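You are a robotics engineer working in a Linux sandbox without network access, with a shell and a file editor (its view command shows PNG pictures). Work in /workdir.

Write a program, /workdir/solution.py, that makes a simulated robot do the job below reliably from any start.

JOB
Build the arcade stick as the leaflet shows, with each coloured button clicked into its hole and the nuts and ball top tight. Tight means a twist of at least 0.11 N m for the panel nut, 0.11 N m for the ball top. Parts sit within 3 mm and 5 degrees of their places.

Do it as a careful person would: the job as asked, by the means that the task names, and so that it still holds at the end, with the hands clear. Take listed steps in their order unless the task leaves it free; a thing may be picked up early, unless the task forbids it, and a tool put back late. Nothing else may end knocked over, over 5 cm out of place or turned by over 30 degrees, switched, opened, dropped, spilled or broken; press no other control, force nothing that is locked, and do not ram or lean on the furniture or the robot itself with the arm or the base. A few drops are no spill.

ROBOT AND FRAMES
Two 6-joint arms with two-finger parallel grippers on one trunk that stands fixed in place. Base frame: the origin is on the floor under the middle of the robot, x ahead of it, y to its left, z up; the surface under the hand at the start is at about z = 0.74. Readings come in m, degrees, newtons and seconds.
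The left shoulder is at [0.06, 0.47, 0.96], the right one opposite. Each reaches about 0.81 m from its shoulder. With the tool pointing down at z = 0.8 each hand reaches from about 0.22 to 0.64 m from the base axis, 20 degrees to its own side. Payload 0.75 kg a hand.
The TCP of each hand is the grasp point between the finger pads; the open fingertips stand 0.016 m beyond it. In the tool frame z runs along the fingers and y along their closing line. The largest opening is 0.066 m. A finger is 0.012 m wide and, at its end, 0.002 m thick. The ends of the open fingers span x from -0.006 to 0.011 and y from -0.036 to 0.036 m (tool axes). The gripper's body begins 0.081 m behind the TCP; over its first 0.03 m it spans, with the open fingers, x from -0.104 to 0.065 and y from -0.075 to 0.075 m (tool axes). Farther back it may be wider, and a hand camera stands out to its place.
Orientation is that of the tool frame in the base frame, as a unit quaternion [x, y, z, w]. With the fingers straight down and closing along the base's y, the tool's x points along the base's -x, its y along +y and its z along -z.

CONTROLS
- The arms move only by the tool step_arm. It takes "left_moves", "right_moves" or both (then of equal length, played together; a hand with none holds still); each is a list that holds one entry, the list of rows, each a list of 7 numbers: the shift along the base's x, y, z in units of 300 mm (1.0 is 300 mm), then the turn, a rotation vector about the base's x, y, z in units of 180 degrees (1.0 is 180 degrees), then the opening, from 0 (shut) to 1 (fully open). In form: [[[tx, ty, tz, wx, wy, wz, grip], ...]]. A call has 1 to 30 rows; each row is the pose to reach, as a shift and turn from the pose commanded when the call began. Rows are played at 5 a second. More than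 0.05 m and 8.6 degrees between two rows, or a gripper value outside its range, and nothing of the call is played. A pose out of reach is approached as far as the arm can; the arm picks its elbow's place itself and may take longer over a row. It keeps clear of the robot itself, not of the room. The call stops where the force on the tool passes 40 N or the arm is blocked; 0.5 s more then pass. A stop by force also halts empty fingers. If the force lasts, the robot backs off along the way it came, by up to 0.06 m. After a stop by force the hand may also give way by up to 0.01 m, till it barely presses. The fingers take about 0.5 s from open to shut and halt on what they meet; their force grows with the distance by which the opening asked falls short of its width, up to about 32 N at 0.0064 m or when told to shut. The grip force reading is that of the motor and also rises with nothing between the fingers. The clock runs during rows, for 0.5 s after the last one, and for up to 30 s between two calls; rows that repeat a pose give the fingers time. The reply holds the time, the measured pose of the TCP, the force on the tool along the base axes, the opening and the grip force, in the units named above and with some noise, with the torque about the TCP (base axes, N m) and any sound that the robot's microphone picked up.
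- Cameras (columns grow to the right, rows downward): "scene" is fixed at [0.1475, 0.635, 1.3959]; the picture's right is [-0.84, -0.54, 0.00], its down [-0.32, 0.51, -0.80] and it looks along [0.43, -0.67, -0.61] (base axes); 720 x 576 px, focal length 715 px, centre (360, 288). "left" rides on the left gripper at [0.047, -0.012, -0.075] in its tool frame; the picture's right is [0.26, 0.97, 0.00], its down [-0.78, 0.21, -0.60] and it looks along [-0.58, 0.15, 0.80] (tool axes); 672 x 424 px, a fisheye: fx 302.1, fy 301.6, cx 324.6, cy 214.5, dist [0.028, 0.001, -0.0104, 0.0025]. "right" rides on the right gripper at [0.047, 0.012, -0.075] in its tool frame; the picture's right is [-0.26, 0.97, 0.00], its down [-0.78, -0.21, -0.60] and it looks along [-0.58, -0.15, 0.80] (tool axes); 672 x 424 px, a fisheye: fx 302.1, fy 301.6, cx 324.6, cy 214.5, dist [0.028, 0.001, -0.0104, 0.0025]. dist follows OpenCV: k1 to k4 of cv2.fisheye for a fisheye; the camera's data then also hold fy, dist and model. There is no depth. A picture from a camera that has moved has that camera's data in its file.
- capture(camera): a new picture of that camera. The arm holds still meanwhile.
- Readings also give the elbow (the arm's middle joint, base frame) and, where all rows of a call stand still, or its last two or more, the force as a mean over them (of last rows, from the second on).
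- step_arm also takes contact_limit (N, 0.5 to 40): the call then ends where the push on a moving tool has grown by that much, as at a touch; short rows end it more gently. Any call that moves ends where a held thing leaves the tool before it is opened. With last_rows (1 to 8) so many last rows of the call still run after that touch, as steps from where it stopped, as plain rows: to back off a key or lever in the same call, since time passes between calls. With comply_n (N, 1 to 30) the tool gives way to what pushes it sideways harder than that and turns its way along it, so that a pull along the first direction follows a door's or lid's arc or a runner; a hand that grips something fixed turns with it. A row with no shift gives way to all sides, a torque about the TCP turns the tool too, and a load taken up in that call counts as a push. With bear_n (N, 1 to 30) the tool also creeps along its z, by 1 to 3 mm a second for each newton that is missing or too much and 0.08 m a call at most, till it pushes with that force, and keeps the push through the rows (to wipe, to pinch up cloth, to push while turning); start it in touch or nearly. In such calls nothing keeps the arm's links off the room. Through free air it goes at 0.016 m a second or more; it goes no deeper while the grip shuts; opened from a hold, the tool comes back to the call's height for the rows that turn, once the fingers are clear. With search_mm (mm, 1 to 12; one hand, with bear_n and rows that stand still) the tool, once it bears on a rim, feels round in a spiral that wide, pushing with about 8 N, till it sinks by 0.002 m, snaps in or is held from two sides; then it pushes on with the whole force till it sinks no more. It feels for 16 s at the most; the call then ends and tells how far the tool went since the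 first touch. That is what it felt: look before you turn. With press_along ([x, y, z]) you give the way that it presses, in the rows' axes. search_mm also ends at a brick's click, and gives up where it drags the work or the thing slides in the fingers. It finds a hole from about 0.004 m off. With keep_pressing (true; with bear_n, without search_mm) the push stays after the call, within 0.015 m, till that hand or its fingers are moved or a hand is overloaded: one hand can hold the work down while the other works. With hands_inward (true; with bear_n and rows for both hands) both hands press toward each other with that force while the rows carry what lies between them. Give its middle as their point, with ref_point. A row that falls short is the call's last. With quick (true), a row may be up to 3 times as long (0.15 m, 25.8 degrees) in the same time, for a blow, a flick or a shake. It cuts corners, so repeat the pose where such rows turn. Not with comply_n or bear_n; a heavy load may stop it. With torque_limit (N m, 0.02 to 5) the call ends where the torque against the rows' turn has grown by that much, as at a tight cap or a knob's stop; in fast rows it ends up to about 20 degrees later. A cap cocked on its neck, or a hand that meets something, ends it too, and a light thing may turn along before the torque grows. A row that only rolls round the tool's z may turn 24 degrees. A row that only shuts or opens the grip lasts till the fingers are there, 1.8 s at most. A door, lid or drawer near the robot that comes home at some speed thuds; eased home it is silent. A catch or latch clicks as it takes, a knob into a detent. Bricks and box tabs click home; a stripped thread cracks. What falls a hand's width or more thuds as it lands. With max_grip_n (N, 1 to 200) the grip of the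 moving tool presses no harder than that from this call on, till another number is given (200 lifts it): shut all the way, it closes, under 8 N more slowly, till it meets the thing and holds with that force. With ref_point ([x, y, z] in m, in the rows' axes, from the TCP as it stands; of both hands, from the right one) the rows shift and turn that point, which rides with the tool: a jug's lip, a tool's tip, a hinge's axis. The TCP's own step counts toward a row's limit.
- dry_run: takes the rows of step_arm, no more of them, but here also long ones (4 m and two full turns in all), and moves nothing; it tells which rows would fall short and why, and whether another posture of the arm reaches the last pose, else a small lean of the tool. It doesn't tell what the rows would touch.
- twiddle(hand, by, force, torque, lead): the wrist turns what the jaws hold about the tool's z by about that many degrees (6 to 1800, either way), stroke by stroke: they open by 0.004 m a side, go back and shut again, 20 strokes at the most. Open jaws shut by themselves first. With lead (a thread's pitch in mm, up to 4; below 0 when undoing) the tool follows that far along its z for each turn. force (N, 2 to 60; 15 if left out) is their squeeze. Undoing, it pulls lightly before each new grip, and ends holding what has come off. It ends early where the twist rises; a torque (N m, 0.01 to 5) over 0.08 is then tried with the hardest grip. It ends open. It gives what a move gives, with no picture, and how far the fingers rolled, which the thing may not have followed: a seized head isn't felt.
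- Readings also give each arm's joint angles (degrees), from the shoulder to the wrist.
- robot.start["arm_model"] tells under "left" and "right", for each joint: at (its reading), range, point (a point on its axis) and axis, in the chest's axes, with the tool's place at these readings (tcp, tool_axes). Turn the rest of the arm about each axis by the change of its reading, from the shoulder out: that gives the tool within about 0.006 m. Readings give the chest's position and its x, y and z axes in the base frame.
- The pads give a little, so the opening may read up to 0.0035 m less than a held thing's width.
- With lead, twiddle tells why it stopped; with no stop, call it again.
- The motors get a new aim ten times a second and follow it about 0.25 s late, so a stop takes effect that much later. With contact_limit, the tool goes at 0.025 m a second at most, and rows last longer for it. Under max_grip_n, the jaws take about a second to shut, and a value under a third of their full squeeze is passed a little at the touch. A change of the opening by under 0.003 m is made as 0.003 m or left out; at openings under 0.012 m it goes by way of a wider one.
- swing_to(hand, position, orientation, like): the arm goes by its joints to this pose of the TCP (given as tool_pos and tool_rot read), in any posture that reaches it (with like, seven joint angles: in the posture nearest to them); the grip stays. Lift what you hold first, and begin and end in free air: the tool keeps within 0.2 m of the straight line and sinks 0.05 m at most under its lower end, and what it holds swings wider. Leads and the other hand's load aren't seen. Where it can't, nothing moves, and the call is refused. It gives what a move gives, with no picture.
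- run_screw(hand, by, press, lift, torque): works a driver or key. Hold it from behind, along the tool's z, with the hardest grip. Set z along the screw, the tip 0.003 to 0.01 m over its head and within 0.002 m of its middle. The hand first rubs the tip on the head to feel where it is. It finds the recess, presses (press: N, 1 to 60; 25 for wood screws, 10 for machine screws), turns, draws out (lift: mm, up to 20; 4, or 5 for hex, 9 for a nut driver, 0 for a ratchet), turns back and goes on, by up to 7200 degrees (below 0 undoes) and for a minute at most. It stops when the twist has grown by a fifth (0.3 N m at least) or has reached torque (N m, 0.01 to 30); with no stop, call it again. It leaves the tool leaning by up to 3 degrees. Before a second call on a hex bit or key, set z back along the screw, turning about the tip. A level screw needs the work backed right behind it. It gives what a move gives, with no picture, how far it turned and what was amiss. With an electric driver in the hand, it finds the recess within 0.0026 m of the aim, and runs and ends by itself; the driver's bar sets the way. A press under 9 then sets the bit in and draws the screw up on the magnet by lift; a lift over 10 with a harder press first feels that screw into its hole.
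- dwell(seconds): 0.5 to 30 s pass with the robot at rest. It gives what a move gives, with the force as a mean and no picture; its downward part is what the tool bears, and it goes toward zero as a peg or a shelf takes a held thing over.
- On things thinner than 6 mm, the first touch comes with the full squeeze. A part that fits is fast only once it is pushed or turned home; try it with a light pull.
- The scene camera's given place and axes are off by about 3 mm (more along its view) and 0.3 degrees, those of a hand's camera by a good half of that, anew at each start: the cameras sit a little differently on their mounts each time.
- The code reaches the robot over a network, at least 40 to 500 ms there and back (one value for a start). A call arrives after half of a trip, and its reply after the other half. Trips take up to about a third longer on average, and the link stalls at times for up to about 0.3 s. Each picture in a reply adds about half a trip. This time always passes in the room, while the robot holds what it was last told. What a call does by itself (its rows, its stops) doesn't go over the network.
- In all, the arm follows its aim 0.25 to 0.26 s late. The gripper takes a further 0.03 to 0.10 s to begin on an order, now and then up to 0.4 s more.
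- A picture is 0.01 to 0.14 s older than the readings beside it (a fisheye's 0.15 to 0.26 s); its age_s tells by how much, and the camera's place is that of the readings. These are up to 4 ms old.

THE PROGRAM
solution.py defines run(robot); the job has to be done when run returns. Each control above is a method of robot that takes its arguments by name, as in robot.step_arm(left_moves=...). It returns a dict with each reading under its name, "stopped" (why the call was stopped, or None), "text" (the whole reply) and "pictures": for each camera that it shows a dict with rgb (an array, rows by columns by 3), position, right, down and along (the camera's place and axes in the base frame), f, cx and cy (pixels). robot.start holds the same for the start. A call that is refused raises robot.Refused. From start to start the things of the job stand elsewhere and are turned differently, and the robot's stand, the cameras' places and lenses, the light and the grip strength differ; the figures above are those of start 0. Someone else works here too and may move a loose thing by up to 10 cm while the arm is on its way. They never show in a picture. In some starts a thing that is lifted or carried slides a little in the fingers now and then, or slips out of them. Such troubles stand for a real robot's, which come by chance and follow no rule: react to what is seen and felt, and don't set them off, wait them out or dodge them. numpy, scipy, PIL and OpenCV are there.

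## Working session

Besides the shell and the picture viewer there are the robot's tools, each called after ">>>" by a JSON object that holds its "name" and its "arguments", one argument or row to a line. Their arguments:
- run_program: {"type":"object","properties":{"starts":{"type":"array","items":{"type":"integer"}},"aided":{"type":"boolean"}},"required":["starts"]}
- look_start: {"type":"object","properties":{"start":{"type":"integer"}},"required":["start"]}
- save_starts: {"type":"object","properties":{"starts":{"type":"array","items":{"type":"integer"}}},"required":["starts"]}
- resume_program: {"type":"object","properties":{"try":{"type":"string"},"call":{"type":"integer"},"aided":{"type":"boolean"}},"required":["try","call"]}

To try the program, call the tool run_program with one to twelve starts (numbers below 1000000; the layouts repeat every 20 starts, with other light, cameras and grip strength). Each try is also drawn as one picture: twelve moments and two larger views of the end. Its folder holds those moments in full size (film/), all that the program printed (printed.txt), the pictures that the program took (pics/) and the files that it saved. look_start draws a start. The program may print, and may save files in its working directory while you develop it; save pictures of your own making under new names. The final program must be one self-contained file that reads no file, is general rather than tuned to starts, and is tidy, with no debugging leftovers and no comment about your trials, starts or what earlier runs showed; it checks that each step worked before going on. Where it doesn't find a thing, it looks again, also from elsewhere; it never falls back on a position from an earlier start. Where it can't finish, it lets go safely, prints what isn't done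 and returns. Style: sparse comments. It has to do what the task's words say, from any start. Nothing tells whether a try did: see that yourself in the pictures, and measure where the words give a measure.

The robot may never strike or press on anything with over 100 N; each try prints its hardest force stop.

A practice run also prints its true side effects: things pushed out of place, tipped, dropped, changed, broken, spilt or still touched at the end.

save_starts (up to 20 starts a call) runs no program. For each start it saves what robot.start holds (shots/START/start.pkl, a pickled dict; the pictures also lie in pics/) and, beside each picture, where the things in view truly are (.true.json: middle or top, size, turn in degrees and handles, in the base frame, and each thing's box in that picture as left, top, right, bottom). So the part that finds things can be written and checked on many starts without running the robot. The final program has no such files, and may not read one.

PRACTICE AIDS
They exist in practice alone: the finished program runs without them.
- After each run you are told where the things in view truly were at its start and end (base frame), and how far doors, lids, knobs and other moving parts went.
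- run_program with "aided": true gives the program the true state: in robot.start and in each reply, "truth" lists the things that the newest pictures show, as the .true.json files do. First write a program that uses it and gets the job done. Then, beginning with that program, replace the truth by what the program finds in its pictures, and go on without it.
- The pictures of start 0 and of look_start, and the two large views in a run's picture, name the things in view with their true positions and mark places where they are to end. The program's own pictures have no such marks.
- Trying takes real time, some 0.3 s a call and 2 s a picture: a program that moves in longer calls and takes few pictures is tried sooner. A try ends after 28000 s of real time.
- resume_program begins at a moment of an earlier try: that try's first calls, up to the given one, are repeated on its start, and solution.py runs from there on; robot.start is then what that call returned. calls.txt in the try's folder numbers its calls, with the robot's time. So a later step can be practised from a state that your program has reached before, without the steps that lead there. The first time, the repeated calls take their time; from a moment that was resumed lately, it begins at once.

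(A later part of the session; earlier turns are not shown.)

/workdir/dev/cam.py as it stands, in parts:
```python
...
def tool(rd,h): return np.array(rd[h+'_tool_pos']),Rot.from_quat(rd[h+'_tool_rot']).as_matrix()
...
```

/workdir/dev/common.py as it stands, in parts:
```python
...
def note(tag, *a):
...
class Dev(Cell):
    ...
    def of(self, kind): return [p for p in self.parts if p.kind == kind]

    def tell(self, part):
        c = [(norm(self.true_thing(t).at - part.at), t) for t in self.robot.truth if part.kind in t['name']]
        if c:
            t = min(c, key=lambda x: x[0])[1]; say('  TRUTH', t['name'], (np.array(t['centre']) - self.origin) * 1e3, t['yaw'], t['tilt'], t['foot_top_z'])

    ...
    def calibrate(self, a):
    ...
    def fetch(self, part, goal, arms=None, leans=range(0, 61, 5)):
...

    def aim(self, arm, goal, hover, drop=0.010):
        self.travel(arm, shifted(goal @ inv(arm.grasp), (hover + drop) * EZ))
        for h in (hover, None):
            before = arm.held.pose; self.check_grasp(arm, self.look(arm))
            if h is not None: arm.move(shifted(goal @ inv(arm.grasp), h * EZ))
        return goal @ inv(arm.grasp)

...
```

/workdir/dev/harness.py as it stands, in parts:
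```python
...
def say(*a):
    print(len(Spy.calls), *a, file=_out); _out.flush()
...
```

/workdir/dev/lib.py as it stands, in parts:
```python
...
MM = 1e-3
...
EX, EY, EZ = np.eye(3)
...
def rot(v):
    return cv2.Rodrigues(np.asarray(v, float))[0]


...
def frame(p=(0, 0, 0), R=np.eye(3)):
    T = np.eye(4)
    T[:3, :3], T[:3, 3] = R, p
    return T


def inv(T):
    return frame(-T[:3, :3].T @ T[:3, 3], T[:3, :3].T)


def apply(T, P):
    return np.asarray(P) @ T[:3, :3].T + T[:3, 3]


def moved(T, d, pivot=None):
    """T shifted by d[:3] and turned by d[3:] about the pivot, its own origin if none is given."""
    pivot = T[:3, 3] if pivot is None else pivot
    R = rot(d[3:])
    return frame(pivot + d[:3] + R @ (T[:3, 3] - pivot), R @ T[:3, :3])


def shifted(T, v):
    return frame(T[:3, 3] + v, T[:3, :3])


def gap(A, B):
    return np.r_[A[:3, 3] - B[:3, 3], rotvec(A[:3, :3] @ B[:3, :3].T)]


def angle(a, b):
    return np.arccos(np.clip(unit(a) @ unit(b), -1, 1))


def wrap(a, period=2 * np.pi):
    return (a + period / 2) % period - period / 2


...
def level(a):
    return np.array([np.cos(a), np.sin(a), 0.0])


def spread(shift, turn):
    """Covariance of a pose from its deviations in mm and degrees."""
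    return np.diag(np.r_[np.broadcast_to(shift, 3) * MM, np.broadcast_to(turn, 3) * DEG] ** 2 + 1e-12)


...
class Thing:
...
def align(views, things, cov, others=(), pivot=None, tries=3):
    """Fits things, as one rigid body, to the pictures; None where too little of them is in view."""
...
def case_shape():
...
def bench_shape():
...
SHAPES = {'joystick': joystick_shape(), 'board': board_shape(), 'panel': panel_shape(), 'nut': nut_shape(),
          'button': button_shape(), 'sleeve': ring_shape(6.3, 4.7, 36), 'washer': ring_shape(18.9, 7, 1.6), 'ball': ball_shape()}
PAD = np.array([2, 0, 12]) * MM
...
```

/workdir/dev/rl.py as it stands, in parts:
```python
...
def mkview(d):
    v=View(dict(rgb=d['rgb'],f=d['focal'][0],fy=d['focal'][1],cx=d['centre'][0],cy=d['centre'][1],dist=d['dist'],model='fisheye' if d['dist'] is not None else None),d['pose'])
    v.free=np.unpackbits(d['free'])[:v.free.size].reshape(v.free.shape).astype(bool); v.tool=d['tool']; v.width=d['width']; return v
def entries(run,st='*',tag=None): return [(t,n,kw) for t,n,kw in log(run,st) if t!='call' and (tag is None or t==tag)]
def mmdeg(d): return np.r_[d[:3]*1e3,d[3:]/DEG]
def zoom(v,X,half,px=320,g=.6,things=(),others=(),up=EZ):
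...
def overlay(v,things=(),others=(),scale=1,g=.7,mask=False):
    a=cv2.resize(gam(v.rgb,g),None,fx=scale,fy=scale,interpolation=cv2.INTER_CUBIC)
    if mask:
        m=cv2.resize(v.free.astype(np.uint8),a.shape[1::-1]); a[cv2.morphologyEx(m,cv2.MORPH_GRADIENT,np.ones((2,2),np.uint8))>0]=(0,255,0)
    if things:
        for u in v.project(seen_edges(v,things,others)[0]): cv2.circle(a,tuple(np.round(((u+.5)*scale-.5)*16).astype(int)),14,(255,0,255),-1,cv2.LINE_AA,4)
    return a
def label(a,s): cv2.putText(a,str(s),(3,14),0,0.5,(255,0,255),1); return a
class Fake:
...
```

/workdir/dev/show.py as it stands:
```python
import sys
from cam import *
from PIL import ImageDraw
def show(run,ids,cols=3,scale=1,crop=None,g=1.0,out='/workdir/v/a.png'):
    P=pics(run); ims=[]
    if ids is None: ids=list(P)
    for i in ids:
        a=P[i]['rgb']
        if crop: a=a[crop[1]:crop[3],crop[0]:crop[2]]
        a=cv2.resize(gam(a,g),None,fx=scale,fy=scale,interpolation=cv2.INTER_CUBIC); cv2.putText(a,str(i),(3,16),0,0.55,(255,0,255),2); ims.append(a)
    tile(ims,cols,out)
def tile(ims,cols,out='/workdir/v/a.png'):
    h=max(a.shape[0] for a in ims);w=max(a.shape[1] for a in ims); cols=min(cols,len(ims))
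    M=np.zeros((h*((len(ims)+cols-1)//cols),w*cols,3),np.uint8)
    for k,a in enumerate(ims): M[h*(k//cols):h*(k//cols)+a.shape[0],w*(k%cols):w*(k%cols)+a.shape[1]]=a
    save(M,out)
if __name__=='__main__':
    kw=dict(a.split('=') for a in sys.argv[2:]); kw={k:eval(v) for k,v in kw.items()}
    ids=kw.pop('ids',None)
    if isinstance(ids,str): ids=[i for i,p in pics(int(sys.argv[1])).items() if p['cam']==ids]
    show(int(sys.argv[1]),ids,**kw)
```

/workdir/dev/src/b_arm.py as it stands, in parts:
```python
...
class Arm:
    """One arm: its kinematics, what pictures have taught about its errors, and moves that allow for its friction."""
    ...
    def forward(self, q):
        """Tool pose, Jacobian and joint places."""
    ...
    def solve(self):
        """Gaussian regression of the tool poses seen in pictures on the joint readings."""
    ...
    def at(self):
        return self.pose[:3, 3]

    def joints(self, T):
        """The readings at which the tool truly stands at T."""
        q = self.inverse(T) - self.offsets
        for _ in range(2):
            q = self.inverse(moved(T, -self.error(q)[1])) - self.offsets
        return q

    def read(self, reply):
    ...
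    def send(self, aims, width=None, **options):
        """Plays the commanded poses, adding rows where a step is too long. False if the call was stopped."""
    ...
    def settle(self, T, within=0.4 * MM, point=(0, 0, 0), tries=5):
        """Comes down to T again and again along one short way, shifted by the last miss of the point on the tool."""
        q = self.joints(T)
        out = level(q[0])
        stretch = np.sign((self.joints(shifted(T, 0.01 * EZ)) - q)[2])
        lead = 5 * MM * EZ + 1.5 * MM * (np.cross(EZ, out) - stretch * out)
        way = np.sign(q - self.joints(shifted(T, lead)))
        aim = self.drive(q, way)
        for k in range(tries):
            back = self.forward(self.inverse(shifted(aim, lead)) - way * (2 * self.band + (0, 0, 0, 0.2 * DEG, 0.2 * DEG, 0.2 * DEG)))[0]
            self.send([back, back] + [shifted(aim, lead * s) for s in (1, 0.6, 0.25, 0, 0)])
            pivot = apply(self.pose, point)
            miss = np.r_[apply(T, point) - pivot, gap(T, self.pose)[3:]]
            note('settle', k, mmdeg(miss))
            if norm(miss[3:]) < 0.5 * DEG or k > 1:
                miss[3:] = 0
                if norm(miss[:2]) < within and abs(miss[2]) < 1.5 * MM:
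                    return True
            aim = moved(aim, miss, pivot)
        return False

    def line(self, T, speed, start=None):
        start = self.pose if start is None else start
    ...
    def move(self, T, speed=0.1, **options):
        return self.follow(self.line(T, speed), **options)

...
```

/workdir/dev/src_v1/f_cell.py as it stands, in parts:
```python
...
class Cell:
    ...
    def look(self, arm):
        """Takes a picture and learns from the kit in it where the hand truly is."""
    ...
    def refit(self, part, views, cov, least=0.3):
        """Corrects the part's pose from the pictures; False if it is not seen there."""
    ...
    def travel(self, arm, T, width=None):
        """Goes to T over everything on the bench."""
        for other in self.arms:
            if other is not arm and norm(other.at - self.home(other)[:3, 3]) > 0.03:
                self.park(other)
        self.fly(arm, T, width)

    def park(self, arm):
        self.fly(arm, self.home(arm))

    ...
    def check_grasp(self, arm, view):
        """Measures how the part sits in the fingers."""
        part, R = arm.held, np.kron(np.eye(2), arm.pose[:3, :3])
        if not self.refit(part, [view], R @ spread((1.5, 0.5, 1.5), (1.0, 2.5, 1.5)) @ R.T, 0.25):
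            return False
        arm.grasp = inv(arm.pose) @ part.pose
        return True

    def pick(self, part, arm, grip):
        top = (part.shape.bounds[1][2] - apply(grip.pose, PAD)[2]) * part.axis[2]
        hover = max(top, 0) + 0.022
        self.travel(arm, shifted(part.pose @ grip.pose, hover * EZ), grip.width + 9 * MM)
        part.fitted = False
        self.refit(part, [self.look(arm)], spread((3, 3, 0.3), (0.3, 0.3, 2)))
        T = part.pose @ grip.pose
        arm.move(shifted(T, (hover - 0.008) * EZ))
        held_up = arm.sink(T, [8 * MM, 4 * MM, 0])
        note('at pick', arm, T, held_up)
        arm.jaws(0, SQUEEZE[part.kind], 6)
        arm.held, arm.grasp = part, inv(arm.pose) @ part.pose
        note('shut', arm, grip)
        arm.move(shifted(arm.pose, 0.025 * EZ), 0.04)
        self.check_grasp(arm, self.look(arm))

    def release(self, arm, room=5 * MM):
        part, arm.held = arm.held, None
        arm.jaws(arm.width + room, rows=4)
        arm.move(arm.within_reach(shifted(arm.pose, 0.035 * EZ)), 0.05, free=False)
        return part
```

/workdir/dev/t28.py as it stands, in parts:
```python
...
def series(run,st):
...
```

```bash
cd /workdir/dev; cat > t35.py <<'E'
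from t28 import *
a=Arm(Fake(2),'right',np.zeros(3))
def data(run,lo,hi):
    S=[s for s in series(run,2) if s['h']=='right' and s['name']=='step_arm' and lo<=s['n']<=hi]
    E=np.array([s['aim']-s['q'] for s in S]); sag=E.mean(0); out=[];nom=[];pos=[]
    for s in S:
        A,J,_=a.forward(s['aim']); Ji=np.linalg.inv(J)
        dq=s['q']+sag-s['aim']; w=np.linalg.solve(Ji[3:,3:],dq[3:]); out.append(rot(w)@A[:3,:3]); nom.append(A[:3,:3]); pos.append(A[:3,3])
    return np.array(out),np.array(nom),np.array(pos)
F={'rv':lambda R:Rotation.from_matrix(R).as_rotvec(),'quat':lambda R:Rotation.from_matrix(R).as_quat(canonical=True)*2,'mat':lambda R:R.reshape(-1,9)}
for o in ('xyz','zyx','ZYZ','zxy','yxz','xzy','yzx','ZXZ'): F[o]=lambda R,o=o:np.unwrap(Rotation.from_matrix(R).as_euler(o),axis=0)
for run,lo,hi in ((11,5,400),(12,4,128),(12,130,400)):
    M,N,P=data(run,lo,hi); res=[]
    for name,f in F.items():
        X,Y=f(M),f(N); r=wrap(X-Y); r-=r.mean(0)
        for c in range(X.shape[1]):
            ss=np.linspace(.004,.022,400); z=(r[:,c]*np.exp(2j*np.pi*Y[:,c]/ss[:,None])).mean(1)/r[:,c].std()
            k=np.abs(z).argmax(); res.append((round(abs(z[k]),2),name,c,round(ss[k],4),round(np.angle(z[k]),2),round(np.ptp(Y[:,c]),3)))
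    print(run,len(M)); 
    for x in sorted(res,reverse=True)[:9]: print('  ',*x)
E
python3 t35.py
```

```text
11 192
   0.31 yzx 0 0.022 2.14 0.059
   0.28 quat 1 0.0157 1.38 0.013
   0.23 zyx 1 0.0127 -2.73 0.042
   0.23 zxy 2 0.0131 -1.12 0.048
   0.23 mat 2 0.0119 -2.24 0.039
   0.23 mat 0 0.022 -2.4 0.022
   0.22 rv 1 0.022 0.72 0.054
   0.22 ZYZ 0 0.0085 -0.59 0.053
   0.22 ZXZ 0 0.0085 2.79 0.053
12 125
   0.46 quat 1 0.0202 1.58 4.0
   0.35 rv 0 0.0211 2.85 0.058
   0.35 quat 0 0.0135 2.86 0.037
   0.34 ZYZ 1 0.0091 -2.94 0.027
   0.34 ZXZ 1 0.0091 -2.94 0.027
   0.3 ZYZ 0 0.0092 3.06 3.142
   0.28 zyx 0 0.014 -1.94 0.024
   0.28 zxy 0 0.014 -2.93 0.024
   0.28 yzx 1 0.014 -0.2 0.024
12 125
   0.45 zyx 1 0.0159 -2.96 0.027
   0.45 mat 2 0.0151 0.83 0.026
   0.43 zxy 2 0.0162 -2.33 0.028
   0.38 rv 2 0.0148 -1.96 0.041
   0.37 zyx 0 0.0214 -0.72 0.024
   0.36 quat 2 0.0105 -0.54 0.029
   0.35 quat 3 0.004 2.56 0.023
   0.34 yzx 1 0.0181 -2.75 0.024
   0.34 quat 0 0.0202 -0.17 0.022<sys>:0: UserWarning: Gimbal lock detected. Setting third angle to zero since it is not possible to uniquely determine all angles.
```

```bash
cd /workdir/dev; python3 - <<'E'
s=open('src/b_arm.py').read()
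s=s.replace('''        out = level(q[0])
        stretch = np.sign((self.joints(shifted(T, 0.01 * EZ)) - q)[2])
        lead = 5 * MM * EZ + 1.5 * MM * (np.cross(EZ, out) - stretch * out)
''','''        lead = 5 * MM * EZ + 1.5 * MM * level(q[0] + np.pi / 2)
''')
s=s.replace('''            aim = moved(aim, miss, pivot)
        return False

''','''            aim = moved(aim, miss * (0.7 if k else 1), pivot)
        return False

    def sink(self, z, give=3 * MM, step=4 * MM):
        """Lowers a settled tool to the height z, or till it lags by `give`; tells how far above z it stays."""
        lag = 0
        while self.at[2] - z > 0.5 * MM and lag < give:
            before = self.at[2]
            drop = np.clip(before - z, MM, step)
            self.send([shifted(self.aim, -drop * s * EZ) for s in (0.5, 1, 1)])
            lag = 0.85 * lag + drop - (before - self.at[2])
            note('sink', self.at * 1e3, 'lag %.1f' % (lag * 1e3), self.force)
        return self.at[2] - z

''')
open('src/b_arm.py','w').write(s)
s=open('src/f_cell.py').read()
s=s.replace('''        arm.move(shifted(T, (hover - 0.008) * EZ))
        held_up = arm.sink(T, [8 * MM, 4 * MM, 0])
''','''        arm.settle(shifted(T, (hover - 0.012) * EZ), 1.0 * MM, PAD, 3)
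        held_up = arm.sink(T[2, 3], step=6 * MM)
''')
open('src/f_cell.py','w').write(s)
s=open('common.py').read()
a=s.index("    def aim(self")
s=s[:a]+'''    def aim(self, arm, goal, hover, close, within=0.5 * MM):
        part = arm.held
        self.travel(arm, shifted(goal @ inv(arm.grasp), hover * EZ))
        self.check_grasp(arm, self.look(arm))
        arm.settle(shifted(goal @ inv(arm.grasp), (close + 0.002) * EZ), 2 * MM, arm.grasp[:3, 3], 2)
        self.check_grasp(arm, self.look(arm))
        arm.settle(shifted(goal @ inv(arm.grasp), close * EZ), within, arm.grasp[:3, 3])
        say('  believed', apply(part.pose, sum(part.shape.bounds) / 2) * 1e3, 'rel', mmdeg(gap(part.pose, goal)))
        self.check_grasp(arm, self.look(arm)); self.tell(part)
        return goal @ inv(arm.grasp)
'''
open('common.py','w').write(s)
E
cat > e7.py <<'E'


def run(robot):
    d = Dev(robot)
    for a in d.arms: d.calibrate(a)
    for kind, goal, hover, close in (('joystick', frame((.0025, .07, .7556)), .034, .018), ('board', frame((-.048, -.0306, .763)), .026, .011),
                                  ('panel', frame((0, 0, .797), rot(-EZ * np.pi / 2)), .06, .014)):
        p = d.of(kind)[0]
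        arm, goal = d.fetch(p, goal); d.tell(p)
        T = d.aim(arm, goal, hover, close)
        say('LEFT', arm.sink(T[2, 3] - 0.001, step=3 * MM))
        d.check_grasp(arm, d.look(arm)); say('  rel goal', mmdeg(gap(p.pose, goal))); d.tell(p)
        d.release(arm)
        d.refit(p, [d.look(arm)], spread(2, 2)); say('  rel goal', mmdeg(gap(p.pose, goal))); d.tell(p)
        p.fitted = True
    d.park(arm)
E
./mk.sh common.py e7.py
```

```text
(no output)
```

>>> {"name": "run_program", "arguments": {
  "starts": [2],
  "aided": true
}}

```text
start 2: the program ran to its end; ended at 315 s after 148 calls; force stops 1, the hardest at 41 N; side effects: none; picture: runs/014_start2/film.png
truly, at the start (base frame, m): encoder board middle [0.35, 0.08, 0.766], turned -90.0 degrees; joystick unit middle [0.306, -0.05, 0.794], turned 67.0 degrees; top panel middle [0.465, 0.228, 0.765], turned 0.0 degrees; shaft sleeve middle [0.504, -0.152, 0.768], turned -178.0 degrees; dust washer middle [0.333, -0.175, 0.761], turned -90.0 degrees; panel nut middle [0.385, -0.175, 0.756], turned 0.0 degrees; panel nut middle [0.397, -0.241, 0.756], turned -33.0 degrees; panel nut middle [0.439, -0.336, 0.756], turned -9.0 degrees; panel nut middle [0.394, -0.303, 0.756], turned -156.0 degrees; blue arcade button middle [0.554, -0.368, 0.755], turned -128.0 degrees; red arcade button middle [0.497, -0.358, 0.755], turned -70.0 degrees; yellow arcade button middle [0.511, -0.246, 0.765], turned -90.0 degrees; white arcade button middle [0.563, -0.246, 0.765], turned -90.0 degrees; white arcade button middle [0.459, -0.192, 0.765], turned -90.0 degrees; yellow arcade button middle [0.511, -0.192, 0.765], turned -90.0 degrees; blue arcade button middle [0.563, -0.192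, 0.765], turned -90.0 degrees
truly, at the end (base frame, m): encoder board middle [0.468, -0.038, 0.771], turned -90.0 degrees; joystick unit middle [0.502, 0.046, 0.798], turned 90.0 degrees; top panel middle [0.49, -0.013, 0.819], turned -91.0 degrees; dust washer middle [0.333, -0.175, 0.761], turned -90.0 degrees; panel nut middle [0.385, -0.175, 0.756], turned 0.0 degrees; panel nut middle [0.397, -0.241, 0.756], turned -33.0 degrees; panel nut middle [0.439, -0.336, 0.756], turned -9.0 degrees; panel nut middle [0.394, -0.303, 0.756], turned -156.0 degrees; blue arcade button middle [0.554, -0.368, 0.755], turned -128.0 degrees; red arcade button middle [0.497, -0.358, 0.755], turned -70.0 degrees; yellow arcade button middle [0.511, -0.246, 0.765], turned -90.0 degrees; white arcade button middle [0.563, -0.246, 0.765], turned -90.0 degrees; white arcade button middle [0.459, -0.192, 0.765], turned -90.0 degrees; yellow arcade button middle [0.511, -0.192, 0.765], turned -90.0 degrees; blue arcade button middle [0.563, -0.192, 0.765], turned -90.0 degrees; red arcade button middle [0.419, -0.391, 0.755], turned -149.0 degrees
```

```bash
cd /workdir; sed -n '/PLAN/,$p' runs/014_start2/out.txt | tr -s ' ' | cut -c1-150 | sed 's/ sd .*->/ ->/; s/ sd .*//' | grep -v "sink .* lag -\?0\.[0-9]"
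```

```text
52 PLAN joystick left cost 0.21 lean 10
57 look left [-196.06 -42.01 873.55] innov [-0.33 -0.34 -1.03 0.17 0.14 0.04] n 305 sh 0.51
57 refit joystick [ 0.63 0.8 -0.35 -0.12 0.29 -0.31] n 221 sh 0.69 -> [-193.6 -39.29 749.66]
58 settle 0 [-0.84 -1.01 -0.34 0.12 0.04 -0. ]
59 settle 1 [ 0.48 1.07 0.37 0.05 -0.06 -0.01]
60 settle 2 [-0.03 -0.35 1.51 -0.24 -0.23 0.02]
61 sink [-193.39 -39.07 853.33] lag 1.0 [ 0.9 -1. 2.4]
62 sink [-193.2 -39.06 847.53] lag 1.1 [ 0.3 -0.5 2.1]
64 sink [-193.41 -38.66 836.19] lag 1.4 [ 0.8 -0.8 2. ]
65 sink [-193.78 -38.13 827.91] lag -1.1 [-0.4 2. 0.9]
67 at pick err [-0.6 0.28 -0.11 0.24 0.17 -0.19] -0.00010975584343475564
68 shut width 8.3 of 9.0 19.9
70 look left [-193.81 -36.56 841. ] innov [-0.57 -0.4 -0.2 0.09 -0.06 0. ] n 222 sh 0.54
70 refit joystick [ 0.65 -0.5 -0.44 -0.51 -0.02 -0.55] n 146 sh 0.73 -> [-194.43 -36.97 766.66]
70 TRUTH joystick unit [-195. -38. 812.] 67.0 0 [0.767, 0.856]
73 look left [ 2.75 72.39 860.55] innov [-0.43 -0.27 -0.59 0.21 -0.21 -0.16] n 392 sh 0.64
73 refit joystick [-0.23 0.45 1.02 -0.03 -0.13 0.43] n 148 sh 0.66 -> [ 2.85 72.94 786.93]
74 settle 0 [ 0.62 -0.88 2.33 0.13 -0.09 -0.1 ]
75 settle 1 [ 1.3 -2.47 3.59 -0.58 -0.64 -0.17]
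76 look left [ 1.75 71.47 845.16] innov [-0.3 -0.03 -0.49 0.02 -0.13 -0. ] n 383 sh 0.63
76 refit joystick [0.01 0.03 0.11 0.41 0.06 0.03] n 148 sh 0.64 -> [ 1.06 72.84 771.81]
77 settle 0 [ 0.22 -1.39 2.44 -0.22 -0.19 0.02]
78 settle 1 [ 0.87 -0.25 1.6 -0.13 -0.24 0.03]
79 settle 2 [ 1.19 -0.21 1.68 -0.45 -0.44 0.1 ]
80 settle 3 [-1.25 0.96 -2.39 -0.19 -0.1 0.11]
81 settle 4 [ 0.13 -1.14 2.97 -0.41 -0.39 0.08]
81 believed [ 2.66 70.82 814.63] rel [-0.13 1.14 15.03 0.41 0.39 -0.08]
82 look left [ 2.55 70.52 843.68] innov [-0.09 -0.16 0.1 0.03 -0.13 -0.02] n 373 sh 0.62
82 refit joystick [-0.28 0.52 0.34 1.46 0.02 -0.45] n 147 sh 0.61 -> [ 2.17 72.69 771.25]
82 TRUTH joystick unit [ 2. 70. 815.] 90.0 2 [0.77, 0.86]
83 sink [ 3. 69.4 844.05] lag 3.1 [ 3.3 -3. 4.9]
83 LEFT 0.016717511588143275
84 look left [ 3. 69.4 844.05] innov [-0.29 0.16 -0.37 0.04 -0.11 0.01] n 367 sh 0.63
84 refit joystick [-0.13 0.26 0.06 0.72 0.29 0.01] n 150 sh 0.61 -> [ 2.34 72.46 771.22]
84 rel goal [-0.16 2.46 15.62 2.42 0.49 -0.53]
84 TRUTH joystick unit [ 3. 69. 815.] 90.0 2 [0.77, 0.86]
87 look left [ -0.02 67.65 873.97] innov [-0.92 0.32 -0.18 -0.02 -0.08 -0.04] n 397 sh 0.69
87 refit joystick [-1.6 -2.45 -0.1 0.56 2.34 -2.38] n 206 sh 0.32 -> [ -0.96 70.48 771.19]
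87 rel goal [-3.46 0.48 15.59 2.98 2.77 -2.96]
87 TRUTH joystick unit [ 2. 58. 806.] 91.0 21 [0.755, 0.857]
87 PLAN board right cost 0.43 lean 15
92 look right [-137.05 53.92 804.38] innov [-0.87 -2.16 -4. 0.1 0.1 -0.28] n 218 sh 0.50
92 refit board [-3.21 0.27 0.04 -0.08 0. -0.82] n 214 sh 0.55 -> [-153.21 90.27 760.04]
93 settle 0 [-0.24 1.51 1.57 0.25 0.02 -0.13]
94 settle 1 [-0.2 -0.8 -0.26 0.08 0.26 -0.1 ]
96 at pick err [ 0.28 0.37 0.49 -0.07 -0.23 0.09] 0.0004899283721017111
97 shut width 11.1 of 12.0 20.2
99 look right [-142.43 53.39 802.69] innov [ 0.25 -0.1 0.07 0.08 -0.04 0.06] n 128 sh 0.56
99 refit board [-0.07 -0.73 0.32 -0.29 -1.48 -0.17] n 158 sh 0.47 -> [-153.5 88.67 781.37]
99 TRUTH encoder board [-150. 89. 787.] -90.0 1 [0.78, 0.793]
102 look right [-34.1 -67.61 808.34] innov [ 0.01 -1.75 -1.63 -0.05 -0.35 -0.12] n 205 sh 0.50
102 refit board [-0.21 0.06 0.11 0.3 -0.67 -0.29] n 153 sh 0.51 -> [-46.07 -33.85 786.08]
103 settle 0 [ 1.64 1.55 2.33 0.23 -0.27 -0.08]
104 settle 1 [-1.08 -1.43 -1.64 0.25 0.04 -0.17]
105 look right [-34.05 -64.36 798.42] innov [-0.01 -0.12 -0.01 0.09 0.01 -0.01] n 173 sh 0.49
105 refit board [-0.05 -0.08 -0.21 -0.38 -0.37 0.09] n 152 sh 0.53 -> [-46.93 -29.35 777.47]
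106 settle 0 [ 0.02 0.53 0.41 0.28 0.02 -0.15]
107 settle 1 [ 0.62 0.02 0.3 0.29 0.03 -0.17]
108 settle 2 [ 0.09 -0.16 0.05 0.3 0.14 -0.2 ]
108 believed [-48.1 -30.41 779.75] rel [-0.09 0.16 10.95 -0.3 -0.14 0.2 ]
109 look right [-35.15 -65.64 794.68] innov [-0.02 -0.1 -0.01 0.05 0.03 -0.02] n 170 sh 0.48
109 refit board [ 0.06 -0.13 -0.03 -0.32 -0.22 0.04] n 149 sh 0.52 -> [-48.02 -30.64 773.93]
109 TRUTH encoder board [-45. -28. 780.] -89.0 3 [0.773, 0.787]
111 sink [-34.89 -65.77 791.46] lag 2.8 [-0.7 -1.5 7. ]
112 sink [-34.59 -65.45 791.17] lag 5.1 [-2.8 -3.6 10.1]
112 LEFT 0.008881299060128245
113 look right [-34.59 -65.45 791.17] innov [ 0. -0.1 -0. 0.09 0.04 0.01] n 164 sh 0.47
113 refit board [-0.19 -0.58 0.53 -0.78 0.01 -0.2 ] n 150 sh 0.44 -> [-47.57 -30.98 771.14]
113 rel goal [ 0.43 -0.38 8.14 -1.13 -0.28 -0.11]
113 TRUTH encoder board [-44. -28. 777.] -89.0 4 [0.769, 0.784]
116 look right [-34.11 -65.82 820.65] innov [-0.2 -0.15 0.27 -0.08 -0.23 -0.03] n 291 sh 0.44
116 refit board [-0.5 -0.85 -0.55 -2.02 3.31 -0.33] n 262 sh 0.33 -> [-48.4 -32.02 770.6 ]
116 rel goal [-0.4 -1.42 7.6 -3.15 3.03 -0.4 ]
116 TRUTH encoder board [-33. -28. 771.] -90.0 25 [0.757, 0.785]
116 PLAN panel left cost 0.70 lean 20
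121 look left [-32.7 241.63 800.4 ] BAD
121 refit panel [-0.38 0.72 -0.05 -0.11 -0.25 -0.3 ] n 202 sh 0.85 -> [-35.38 238.72 763.45]
122 settle 0 [-0.17 0.92 -0.76 0.37 0.16 -0.2 ]
125 at pick err [-0.79 -0.74 -1.47 -0.4 0.03 -0.01] -0.0014674690533253987
126 shut width 15.5 of 16.8 19.7
128 look left [-35.24 243.35 799.54] BAD
128 refit panel [-0.61 -0.38 -0.87 4.02 -2.49 0.71] n 139 sh 0.78 -> [-37.06 237.78 786.37]
128 TRUTH top panel [-36. 237. 788.] 1.0 4 [0.777, 0.8]
131 look left [ -3.88 8.06 858.37] innov [-0.01 0.03 -0.04 0.01 0.01 0. ] n 20 sh 0.52
131 refit panel [ 0.08 0. -0.25 0.27 -2.06 0.22] n 149 sh 0.79 -> [-10.26 10.72 845.54]
132 settle 0 [ 10.17 2.64 -18.17 1.91 1.34 0.14]
133 settle 1 [ 10.61 0.1 -18.42 1.63 0.82 0.26]
134 look left [ -4.13 -2.24 844.29] innov [ 0.06 -0.15 0.26 -0.08 -0.01 0. ] n 17 sh 0.55
134 refit panel [ 1.7 -1.44 -0.56 0.64 3.49 0.71] n 146 sh 0.14 -> [ -9. -1.52 830.86]
135 settle 0 [ 9.78 0.62 -20.44 1.8 1.55 1.46]
136 settle 1 [ 10.06 -2.94 -20.98 1.14 0.83 0.97]
137 settle 2 [ 9.93 -3.24 -20.81 1.35 1.05 0.75]
138 settle 3 [ 9.18 -1.88 -20.3 1.71 1.25 0.4 ]
139 >> step_arm stopped in row 2 (left hand): the force on the tool passed its limit at 41 N (the readings are from after the stop); the commanded pos
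139 settle 4 [ 9.58 1.02 -20.3 2.55 1.62 0.33]
139 believed [ -9.62 -0.95 832.8 ] rel [-9.58 -1.02 34.3 -2.55 -1.62 -0.33]
140 look left [ -3.28 -2.96 844.3 ] BAD
140 refit panel [ 1.43 -1.36 -0.38 1.77 3.66 0.3 ] n 145 sh 0.15 -> [ -8.24 -2.33 830.92]
140 TRUTH top panel [ -9. -2. 837.] -91.0 13 [0.806, 0.868]
141 sink [ -3.24 -4.39 843.98] lag 2.7 [ 6.6 -7.8 4.3]
142 sink [ -3.25 -4.59 843.95] lag 5.2 [ 3.3 -4.6 3.6]
142 LEFT 0.035236380301896686
143 look left [ -3.25 -4.59 843.95] BAD
143 refit panel [ 1.25 -1.34 -0.9 2. 3.52 0.51] n 145 sh 0.15 -> [ -8.34 -3.99 830.02]
143 rel goal [-9.5 -2.7 33.92 -2.9 -1.79 -0.54]
143 TRUTH top panel [ -9. -4. 837.] -91.0 13 [0.806, 0.868]
146 look left [-11.52 8.11 881.17] innov [ 0.32 -0.18 0.5 -0.09 -0.02 -0. ] n 30 sh 0.53
146 refit panel [ 1.58 0.4 1.34 -1.97 1.87 0.72] n 193 sh 0.25 -> [ -7.96 -2.35 832.27]
146 rel goal [-9.5 -2.7 33.92 -2.9 -1.79 -0.54]
146 TRUTH top panel [-10. -3. 819.] -91.0 4 [0.808, 0.829]
```

View /workdir/runs/014_start2/film.png

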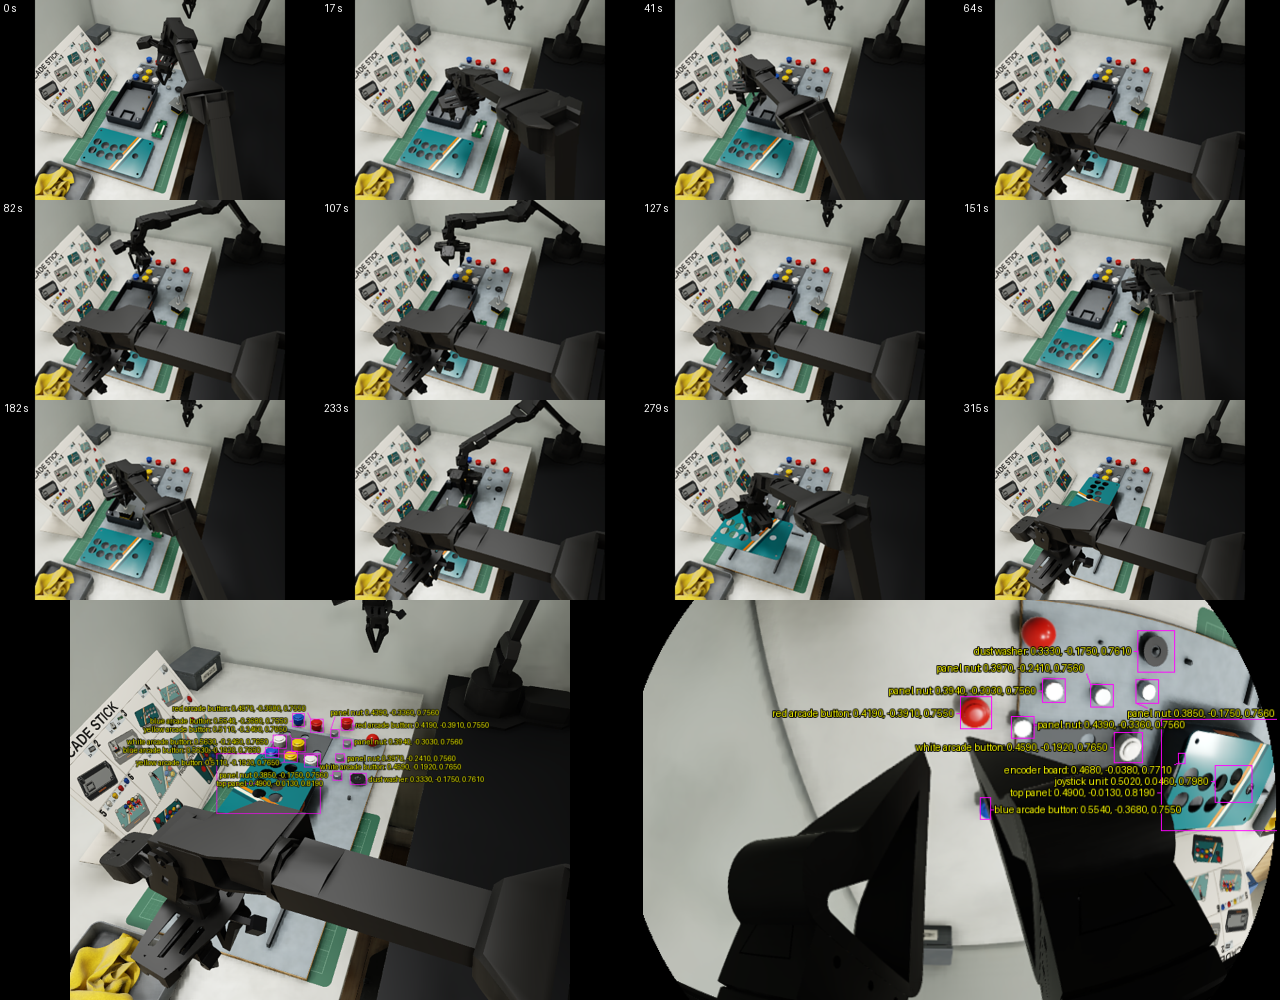

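```bash
cd /workdir/dev; cat > t36.py <<'E'
from rl import *
import sys
run,st=int(sys.argv[1]),int(sys.argv[2]); ns=[int(x) for x in sys.argv[3].split(',')]; half=float(sys.argv[4])*MM; px=int(sys.argv[5])
ims=[]
for t,n,kw in entries(run,st,'refit'):
    if n in ns:
        v=mkview(kw['view']); p=Thing(kw['kind'],SHAPES[kw['kind']],kw['pose']); c=apply(p.pose,sum(p.shape.bounds)/2)
        ims+= [label(zoom(v,c,half,px),n),zoom(v,c,half,px,things=[p])]
tile(ims,2)
E
python3 t36.py 14 2 92,109 62 560
```

```text
(no output)
```

View /workdir/v/a.png

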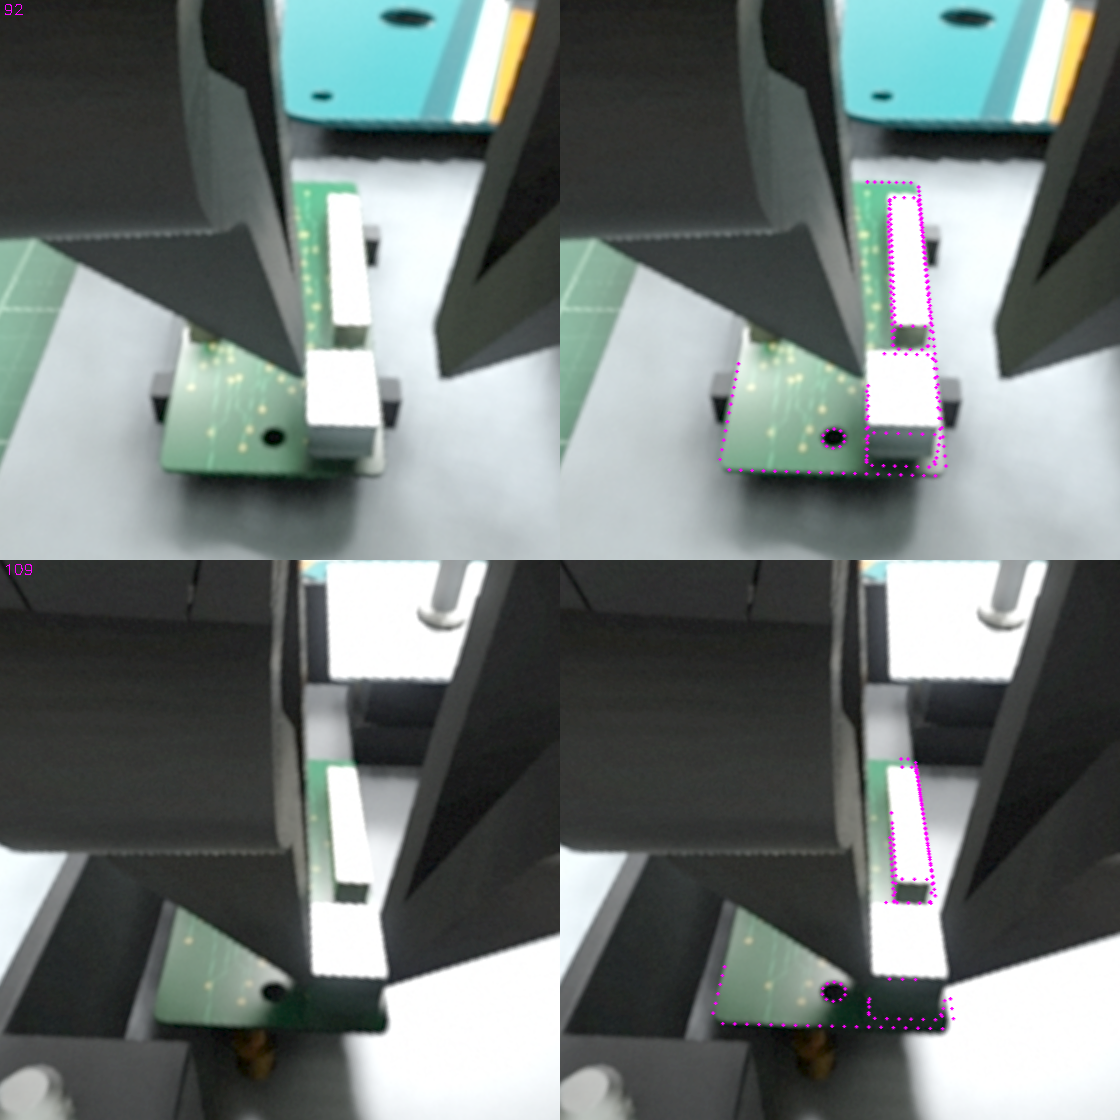

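```bash
cd /workdir/dev; cat > t37.py <<'E'
from rl import *
import sys
run,st=int(sys.argv[1]),int(sys.argv[2]); ns=[int(x) for x in sys.argv[3].split(',')]; sc=float(sys.argv[4]); cols=int(sys.argv[5])
K=[Thing('f',s,frame()) for s in (case_shape(),bench_shape())]
ims=[]
for t,n,kw in entries(run,st,'look'):
    if n in ns:
        v=mkview(kw['view']); ps=[Thing(k,SHAPES[k],T) for k,T,c in kw['parts']]
        ims.append(label(overlay(v,K+(ps if len(sys.argv)>6 else []),[] if len(sys.argv)>6 else ps,sc),n))
tile(ims,cols)
E
python3 t37.py 14 2 92,109 1.8 1; sed -n '1,/PLAN/p' ../runs/014_start2/out.txt | tr -s ' ' | cut -c1-150 | sed 's/ sd .*//'
```

```text
8 mount left [-1.09 0.24 0.62 0.07 0.02 0.05] 0.8374687679670763
12 look left [ 0.89 70.2 910.81] innov [-1.19 -4.93 0.39 2.09 -4.81 -0.98] n 481 sh 0.69
16 look left [-50.11 48.87 880.66] innov [-2.11 -4. -0.26 0.57 -0.6 0.03] n 541 sh 0.70
20 look left [ 40.26 141.03 892.85] innov [ 1.83 -0.49 -1.5 0.39 0.42 0.38] n 642 sh 0.60
23 look left [ 59.81 20.59 866.45] innov [-0.03 0.35 -2. 0.06 -0.24 0.18] n 214 sh 0.75
26 look left [-61.68 119.81 871.96] innov [-1.93 -0.61 -0.13 -0.04 -0.4 -0.17] n 527 sh 0.51
34 mount right [-1.04 -0.92 2.34 0.02 0.06 -0.03] 0.6878918702769572
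38 look right [ -1.39 -69.2 910.39] innov [-6.74 -3.09 6.63 -0.77 -0.3 0.92] n 416 sh 0.32
42 look right [-49.76 -49.14 881.59] innov [ 5.5 2.72 -4.58 -0.49 -0.37 1.08] n 354 sh 0.70
46 look right [ 41.18 -140.08 892.77] innov [-0.74 -2.98 -4.36 -0.36 0.28 0.07] n 871 sh 0.47
49 look right [ 59.9 -19.83 869.12] innov [ 0.94 -0.66 -2.73 -0.83 -0.19 -0.06] n 336 sh 0.55
52 look right [ -60.6 -120.25 869.47] innov [ 0.18 -0.12 -0.7 0.06 -0.01 0.18] n 317 sh 0.47
52 PLAN joystick left cost 0.21 lean 10
```

View /workdir/v/a.png

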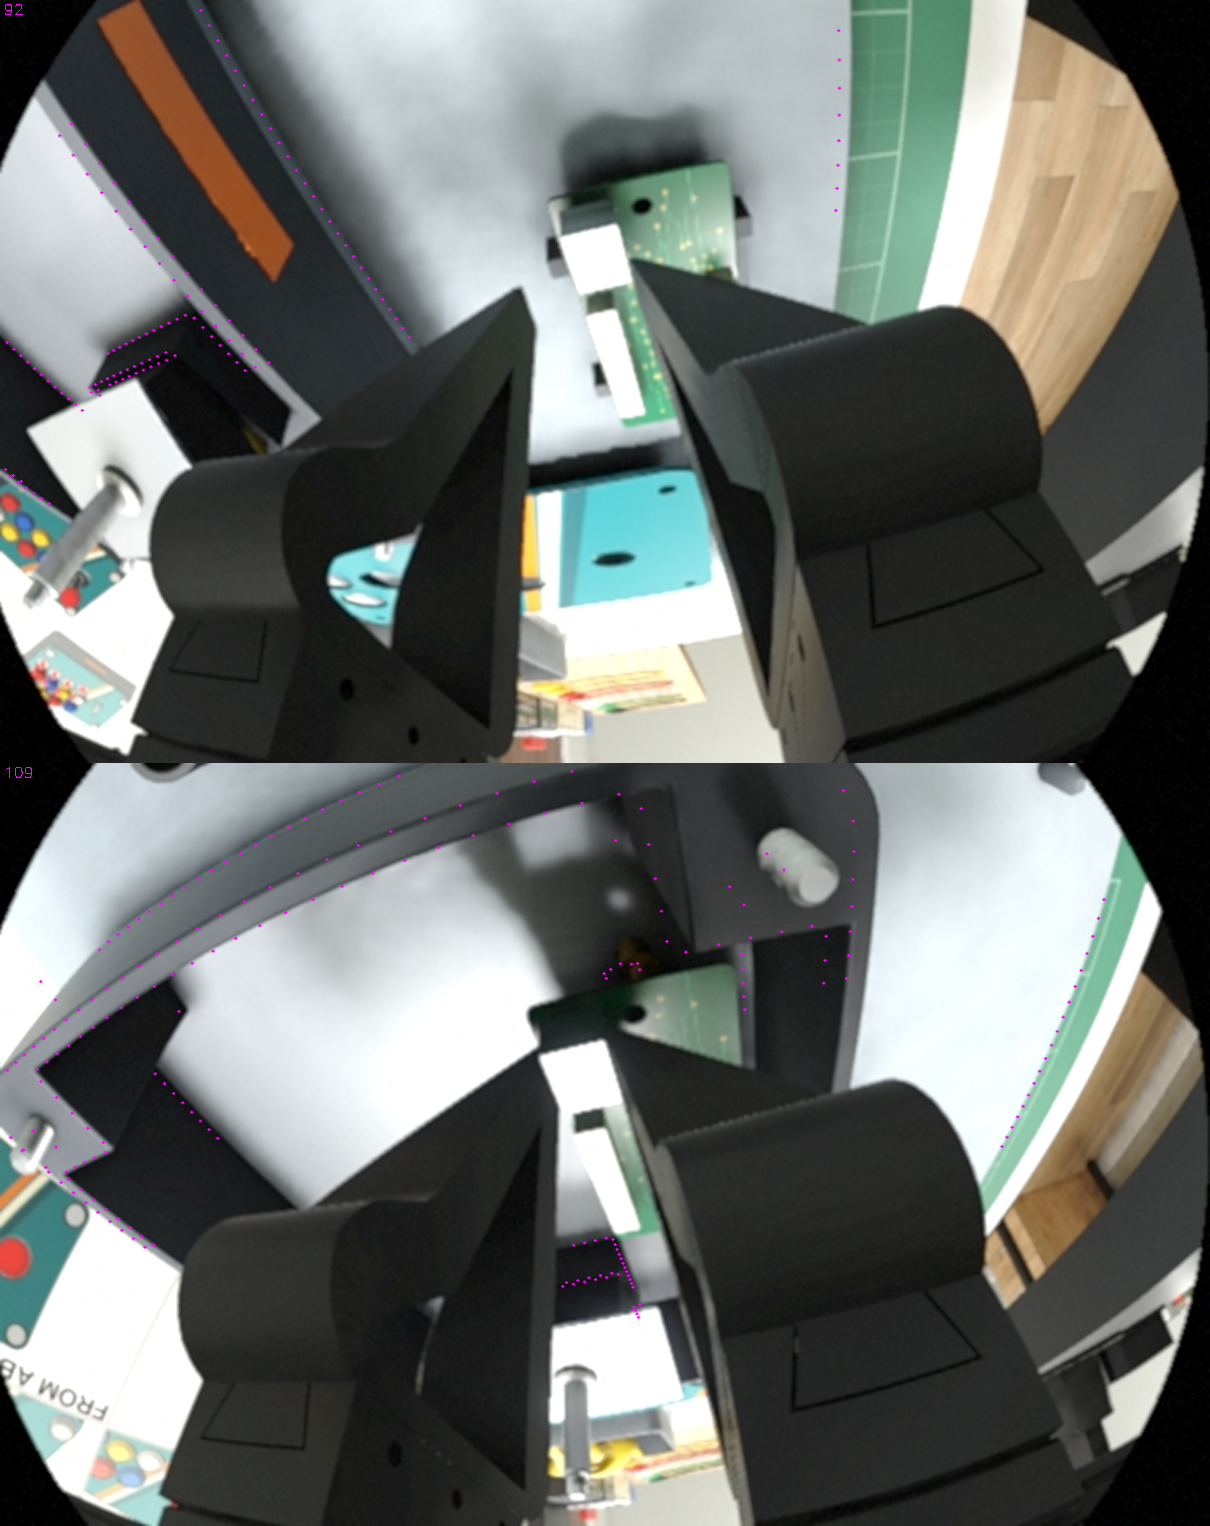

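```bash
cd /workdir/dev; cat > t38.py <<'E'
from rl import *
import sys,time
run,st=int(sys.argv[1]),int(sys.argv[2])
K=[Thing('f',s,frame()) for s in (case_shape(),bench_shape())]
for t,n,kw in entries(run,st,'look'):
    if n>116: break
    v=mkview(kw['view']); ps=[Thing(k,SHAPES[k],T) for k,T,c in kw['parts']]
    M=K+[p for p in ps if p.kind=='panel']; O=[p for p in ps if p.kind!='panel']; out=[]
    for cov,tr in ((spread(.5,.1),1),(spread(3,.8),4),(spread(4,1.5),12)):
        t0=time.time(); f=align([v],M,cov,O,v.tool[:3,3],tr); out+=['| %.2f %3d'%(f.share,f.matched),mmdeg(f.d).round(1) if tr>1 else '','%.1fs'%(time.time()-t0)]
    print(n,kw['hand'][0],*out)
E
python3 t38.py 14 2 | tr -s ' '
```

```text
12 l | 0.69 333 0.1s | 0.69 331 [ 0.6 -0.1 0.3 0. 0.2 -0. ] 0.2s | 0.69 331 [ 0.7 -0.1 0.3 0. 0.3 -0. ] 0.1s
16 l | 0.70 382 0.1s | 0.70 381 [ 0.3 0.1 0.2 -0.1 0.1 -0. ] 0.1s | 0.70 381 [ 0.3 0.2 0.2 -0.1 0.1 -0. ] 0.2s
20 l | 0.60 382 0.1s | 0.60 384 [-0.4 0. 0.4 0. -0.2 0. ] 0.0s | 0.60 382 [-0.5 0. 0.4 0. -0.2 0. ] 0.1s
23 l | 0.75 161 0.1s | 0.75 162 [ 0.3 0.1 -0. 0. 0.2 -0. ] 0.0s | 0.75 162 [ 0.3 0.1 -0. 0. 0.2 -0. ] 0.1s
26 l | 0.51 270 0.1s | 0.52 274 [ 0.4 0.2 0.8 -0.2 0.3 -0.2] 0.1s | 0.52 273 [ 0.4 0.2 0.9 -0.2 0.3 -0.2] 0.1s
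38 r | 0.32 133 0.1s | 0.32 134 [ 0.4 0.4 0.5 -0.2 0.2 -0. ] 0.1s | 0.32 134 [ 0.6 0.7 0.8 -0.3 0.4 -0. ] 0.1s
42 r | 0.71 250 0.1s | 0.71 251 [ 0. -0. 0.1 0. 0. -0.1] 0.1s | 0.71 251 [ 0. -0. 0.1 0. 0. -0.1] 0.1s
46 r | 0.47 410 0.1s | 0.63 544 [-7.7 -0.9 3.4 -0.4 -0.7 -0.8] 0.1s | 0.49 419 [-1.3 -0.6 2.9 -0.3 -0.3 -0.1] 0.1s
49 r | 0.55 185 0.1s | 0.70 232 [-3. 2. 3.3 -0.8 -0.2 -0.6] 0.1s | 0.70 232 [-3.2 1.9 3.5 -0.8 -0.2 -0.7] 0.2s
52 r | 0.48 151 0.1s | 0.48 153 [ 0.1 0.1 0.3 0. 0.1 -0.1] 0.1s | 0.48 153 [ 0.1 0.1 0.4 0. 0.2 -0.1] 0.1s
57 l | 0.51 156 0.1s | 0.52 159 [ 0.3 1.5 -0.6 -0.1 -0.1 -0.3] 0.0s | 0.52 160 [ 0.3 1.7 -0.7 -0.2 -0.1 -0.3] 0.1s
70 l | 0.55 121 0.1s | 0.55 123 [ 0.3 0.4 0. -0.1 0. -0. ] 0.0s | 0.56 123 [ 0.3 0.4 0. -0.1 0. -0. ] 0.1s
73 l | 0.63 251 0.1s | 0.65 261 [ 1. -0.1 0.2 0.1 0.6 -0.1] 0.1s | 0.65 262 [ 1.1 -0.1 0.2 0.1 0.7 -0.1] 0.1s
76 l | 0.64 243 0.1s | 0.65 248 [ 0.9 -0.1 0.2 0.1 0.7 -0.1] 0.1s | 0.65 248 [ 1. -0.2 0.2 0.2 0.7 -0.1] 0.1s
82 l | 0.62 231 0.1s | 0.64 240 [ 0.9 -0.2 0.1 0.2 0.7 -0.1] 0.1s | 0.64 240 [ 1.1 -0.2 0.2 0.2 0.8 -0.1] 0.1s
84 l | 0.63 230 0.1s | 0.65 239 [ 1. -0.3 0.2 0.2 0.8 -0.1] 0.1s | 0.65 239 [ 1.2 -0.3 0.3 0.2 0.9 -0.1] 0.1s
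87 l | 0.70 278 0.1s | 0.72 287 [ 0.7 -0.2 0.2 0.1 0.4 -0. ] 0.1s | 0.72 287 [ 0.8 -0.2 0.2 0.1 0.4 -0. ] 0.1s
92 r | 0.52 108 0.1s | 0.56 114 [-1.5 0.3 1.5 -0.4 0.3 -0.3] 0.0s | 0.56 114 [-1.5 0.3 1.5 -0.4 0.3 -0.3] 0.1s
99 r | 0.56 72 0.1s | 0.63 82 [-1.6 0.6 1.7 -0.4 0.3 -0.4] 0.0s | 0.62 81 [-1.6 0.7 1.8 -0.4 0.3 -0.4] 0.1s
102 r | 0.50 96 0.1s | 0.51 98 [ 0.3 0. 0. -0. 0.1 0.1] 0.1s | 0.51 98 [ 0.3 0. 0. -0. 0.1 0.1] 0.1s
105 r | 0.49 86 0.1s | 0.60 107 [-3.6 -0.1 0.5 -0.1 -0.7 -0.4] 0.1s | 0.49 84 [ 0.1 -0. 0.1 -0.2 0.1 0. ] 0.1s
109 r | 0.47 80 0.1s | 0.59 102 [-3.5 -0.1 0.4 -0.1 -0.7 -0.3] 0.1s | 0.59 102 [-3.5 -0.1 0.4 -0.1 -0.7 -0.3] 0.1s
113 r | 0.48 78 0.1s | 0.62 103 [-3.4 -0.1 0.4 -0.1 -0.7 -0.3] 0.1s | 0.62 103 [-3.4 -0.1 0.4 -0.1 -0.7 -0.3] 0.1s
116 r | 0.45 131 0.1s | 0.46 131 [ 0.2 0. -0. 0. 0.2 -0. ] 0.1s | 0.45 130 [ 0.2 0. -0. 0. 0.2 -0. ] 0.1s
```

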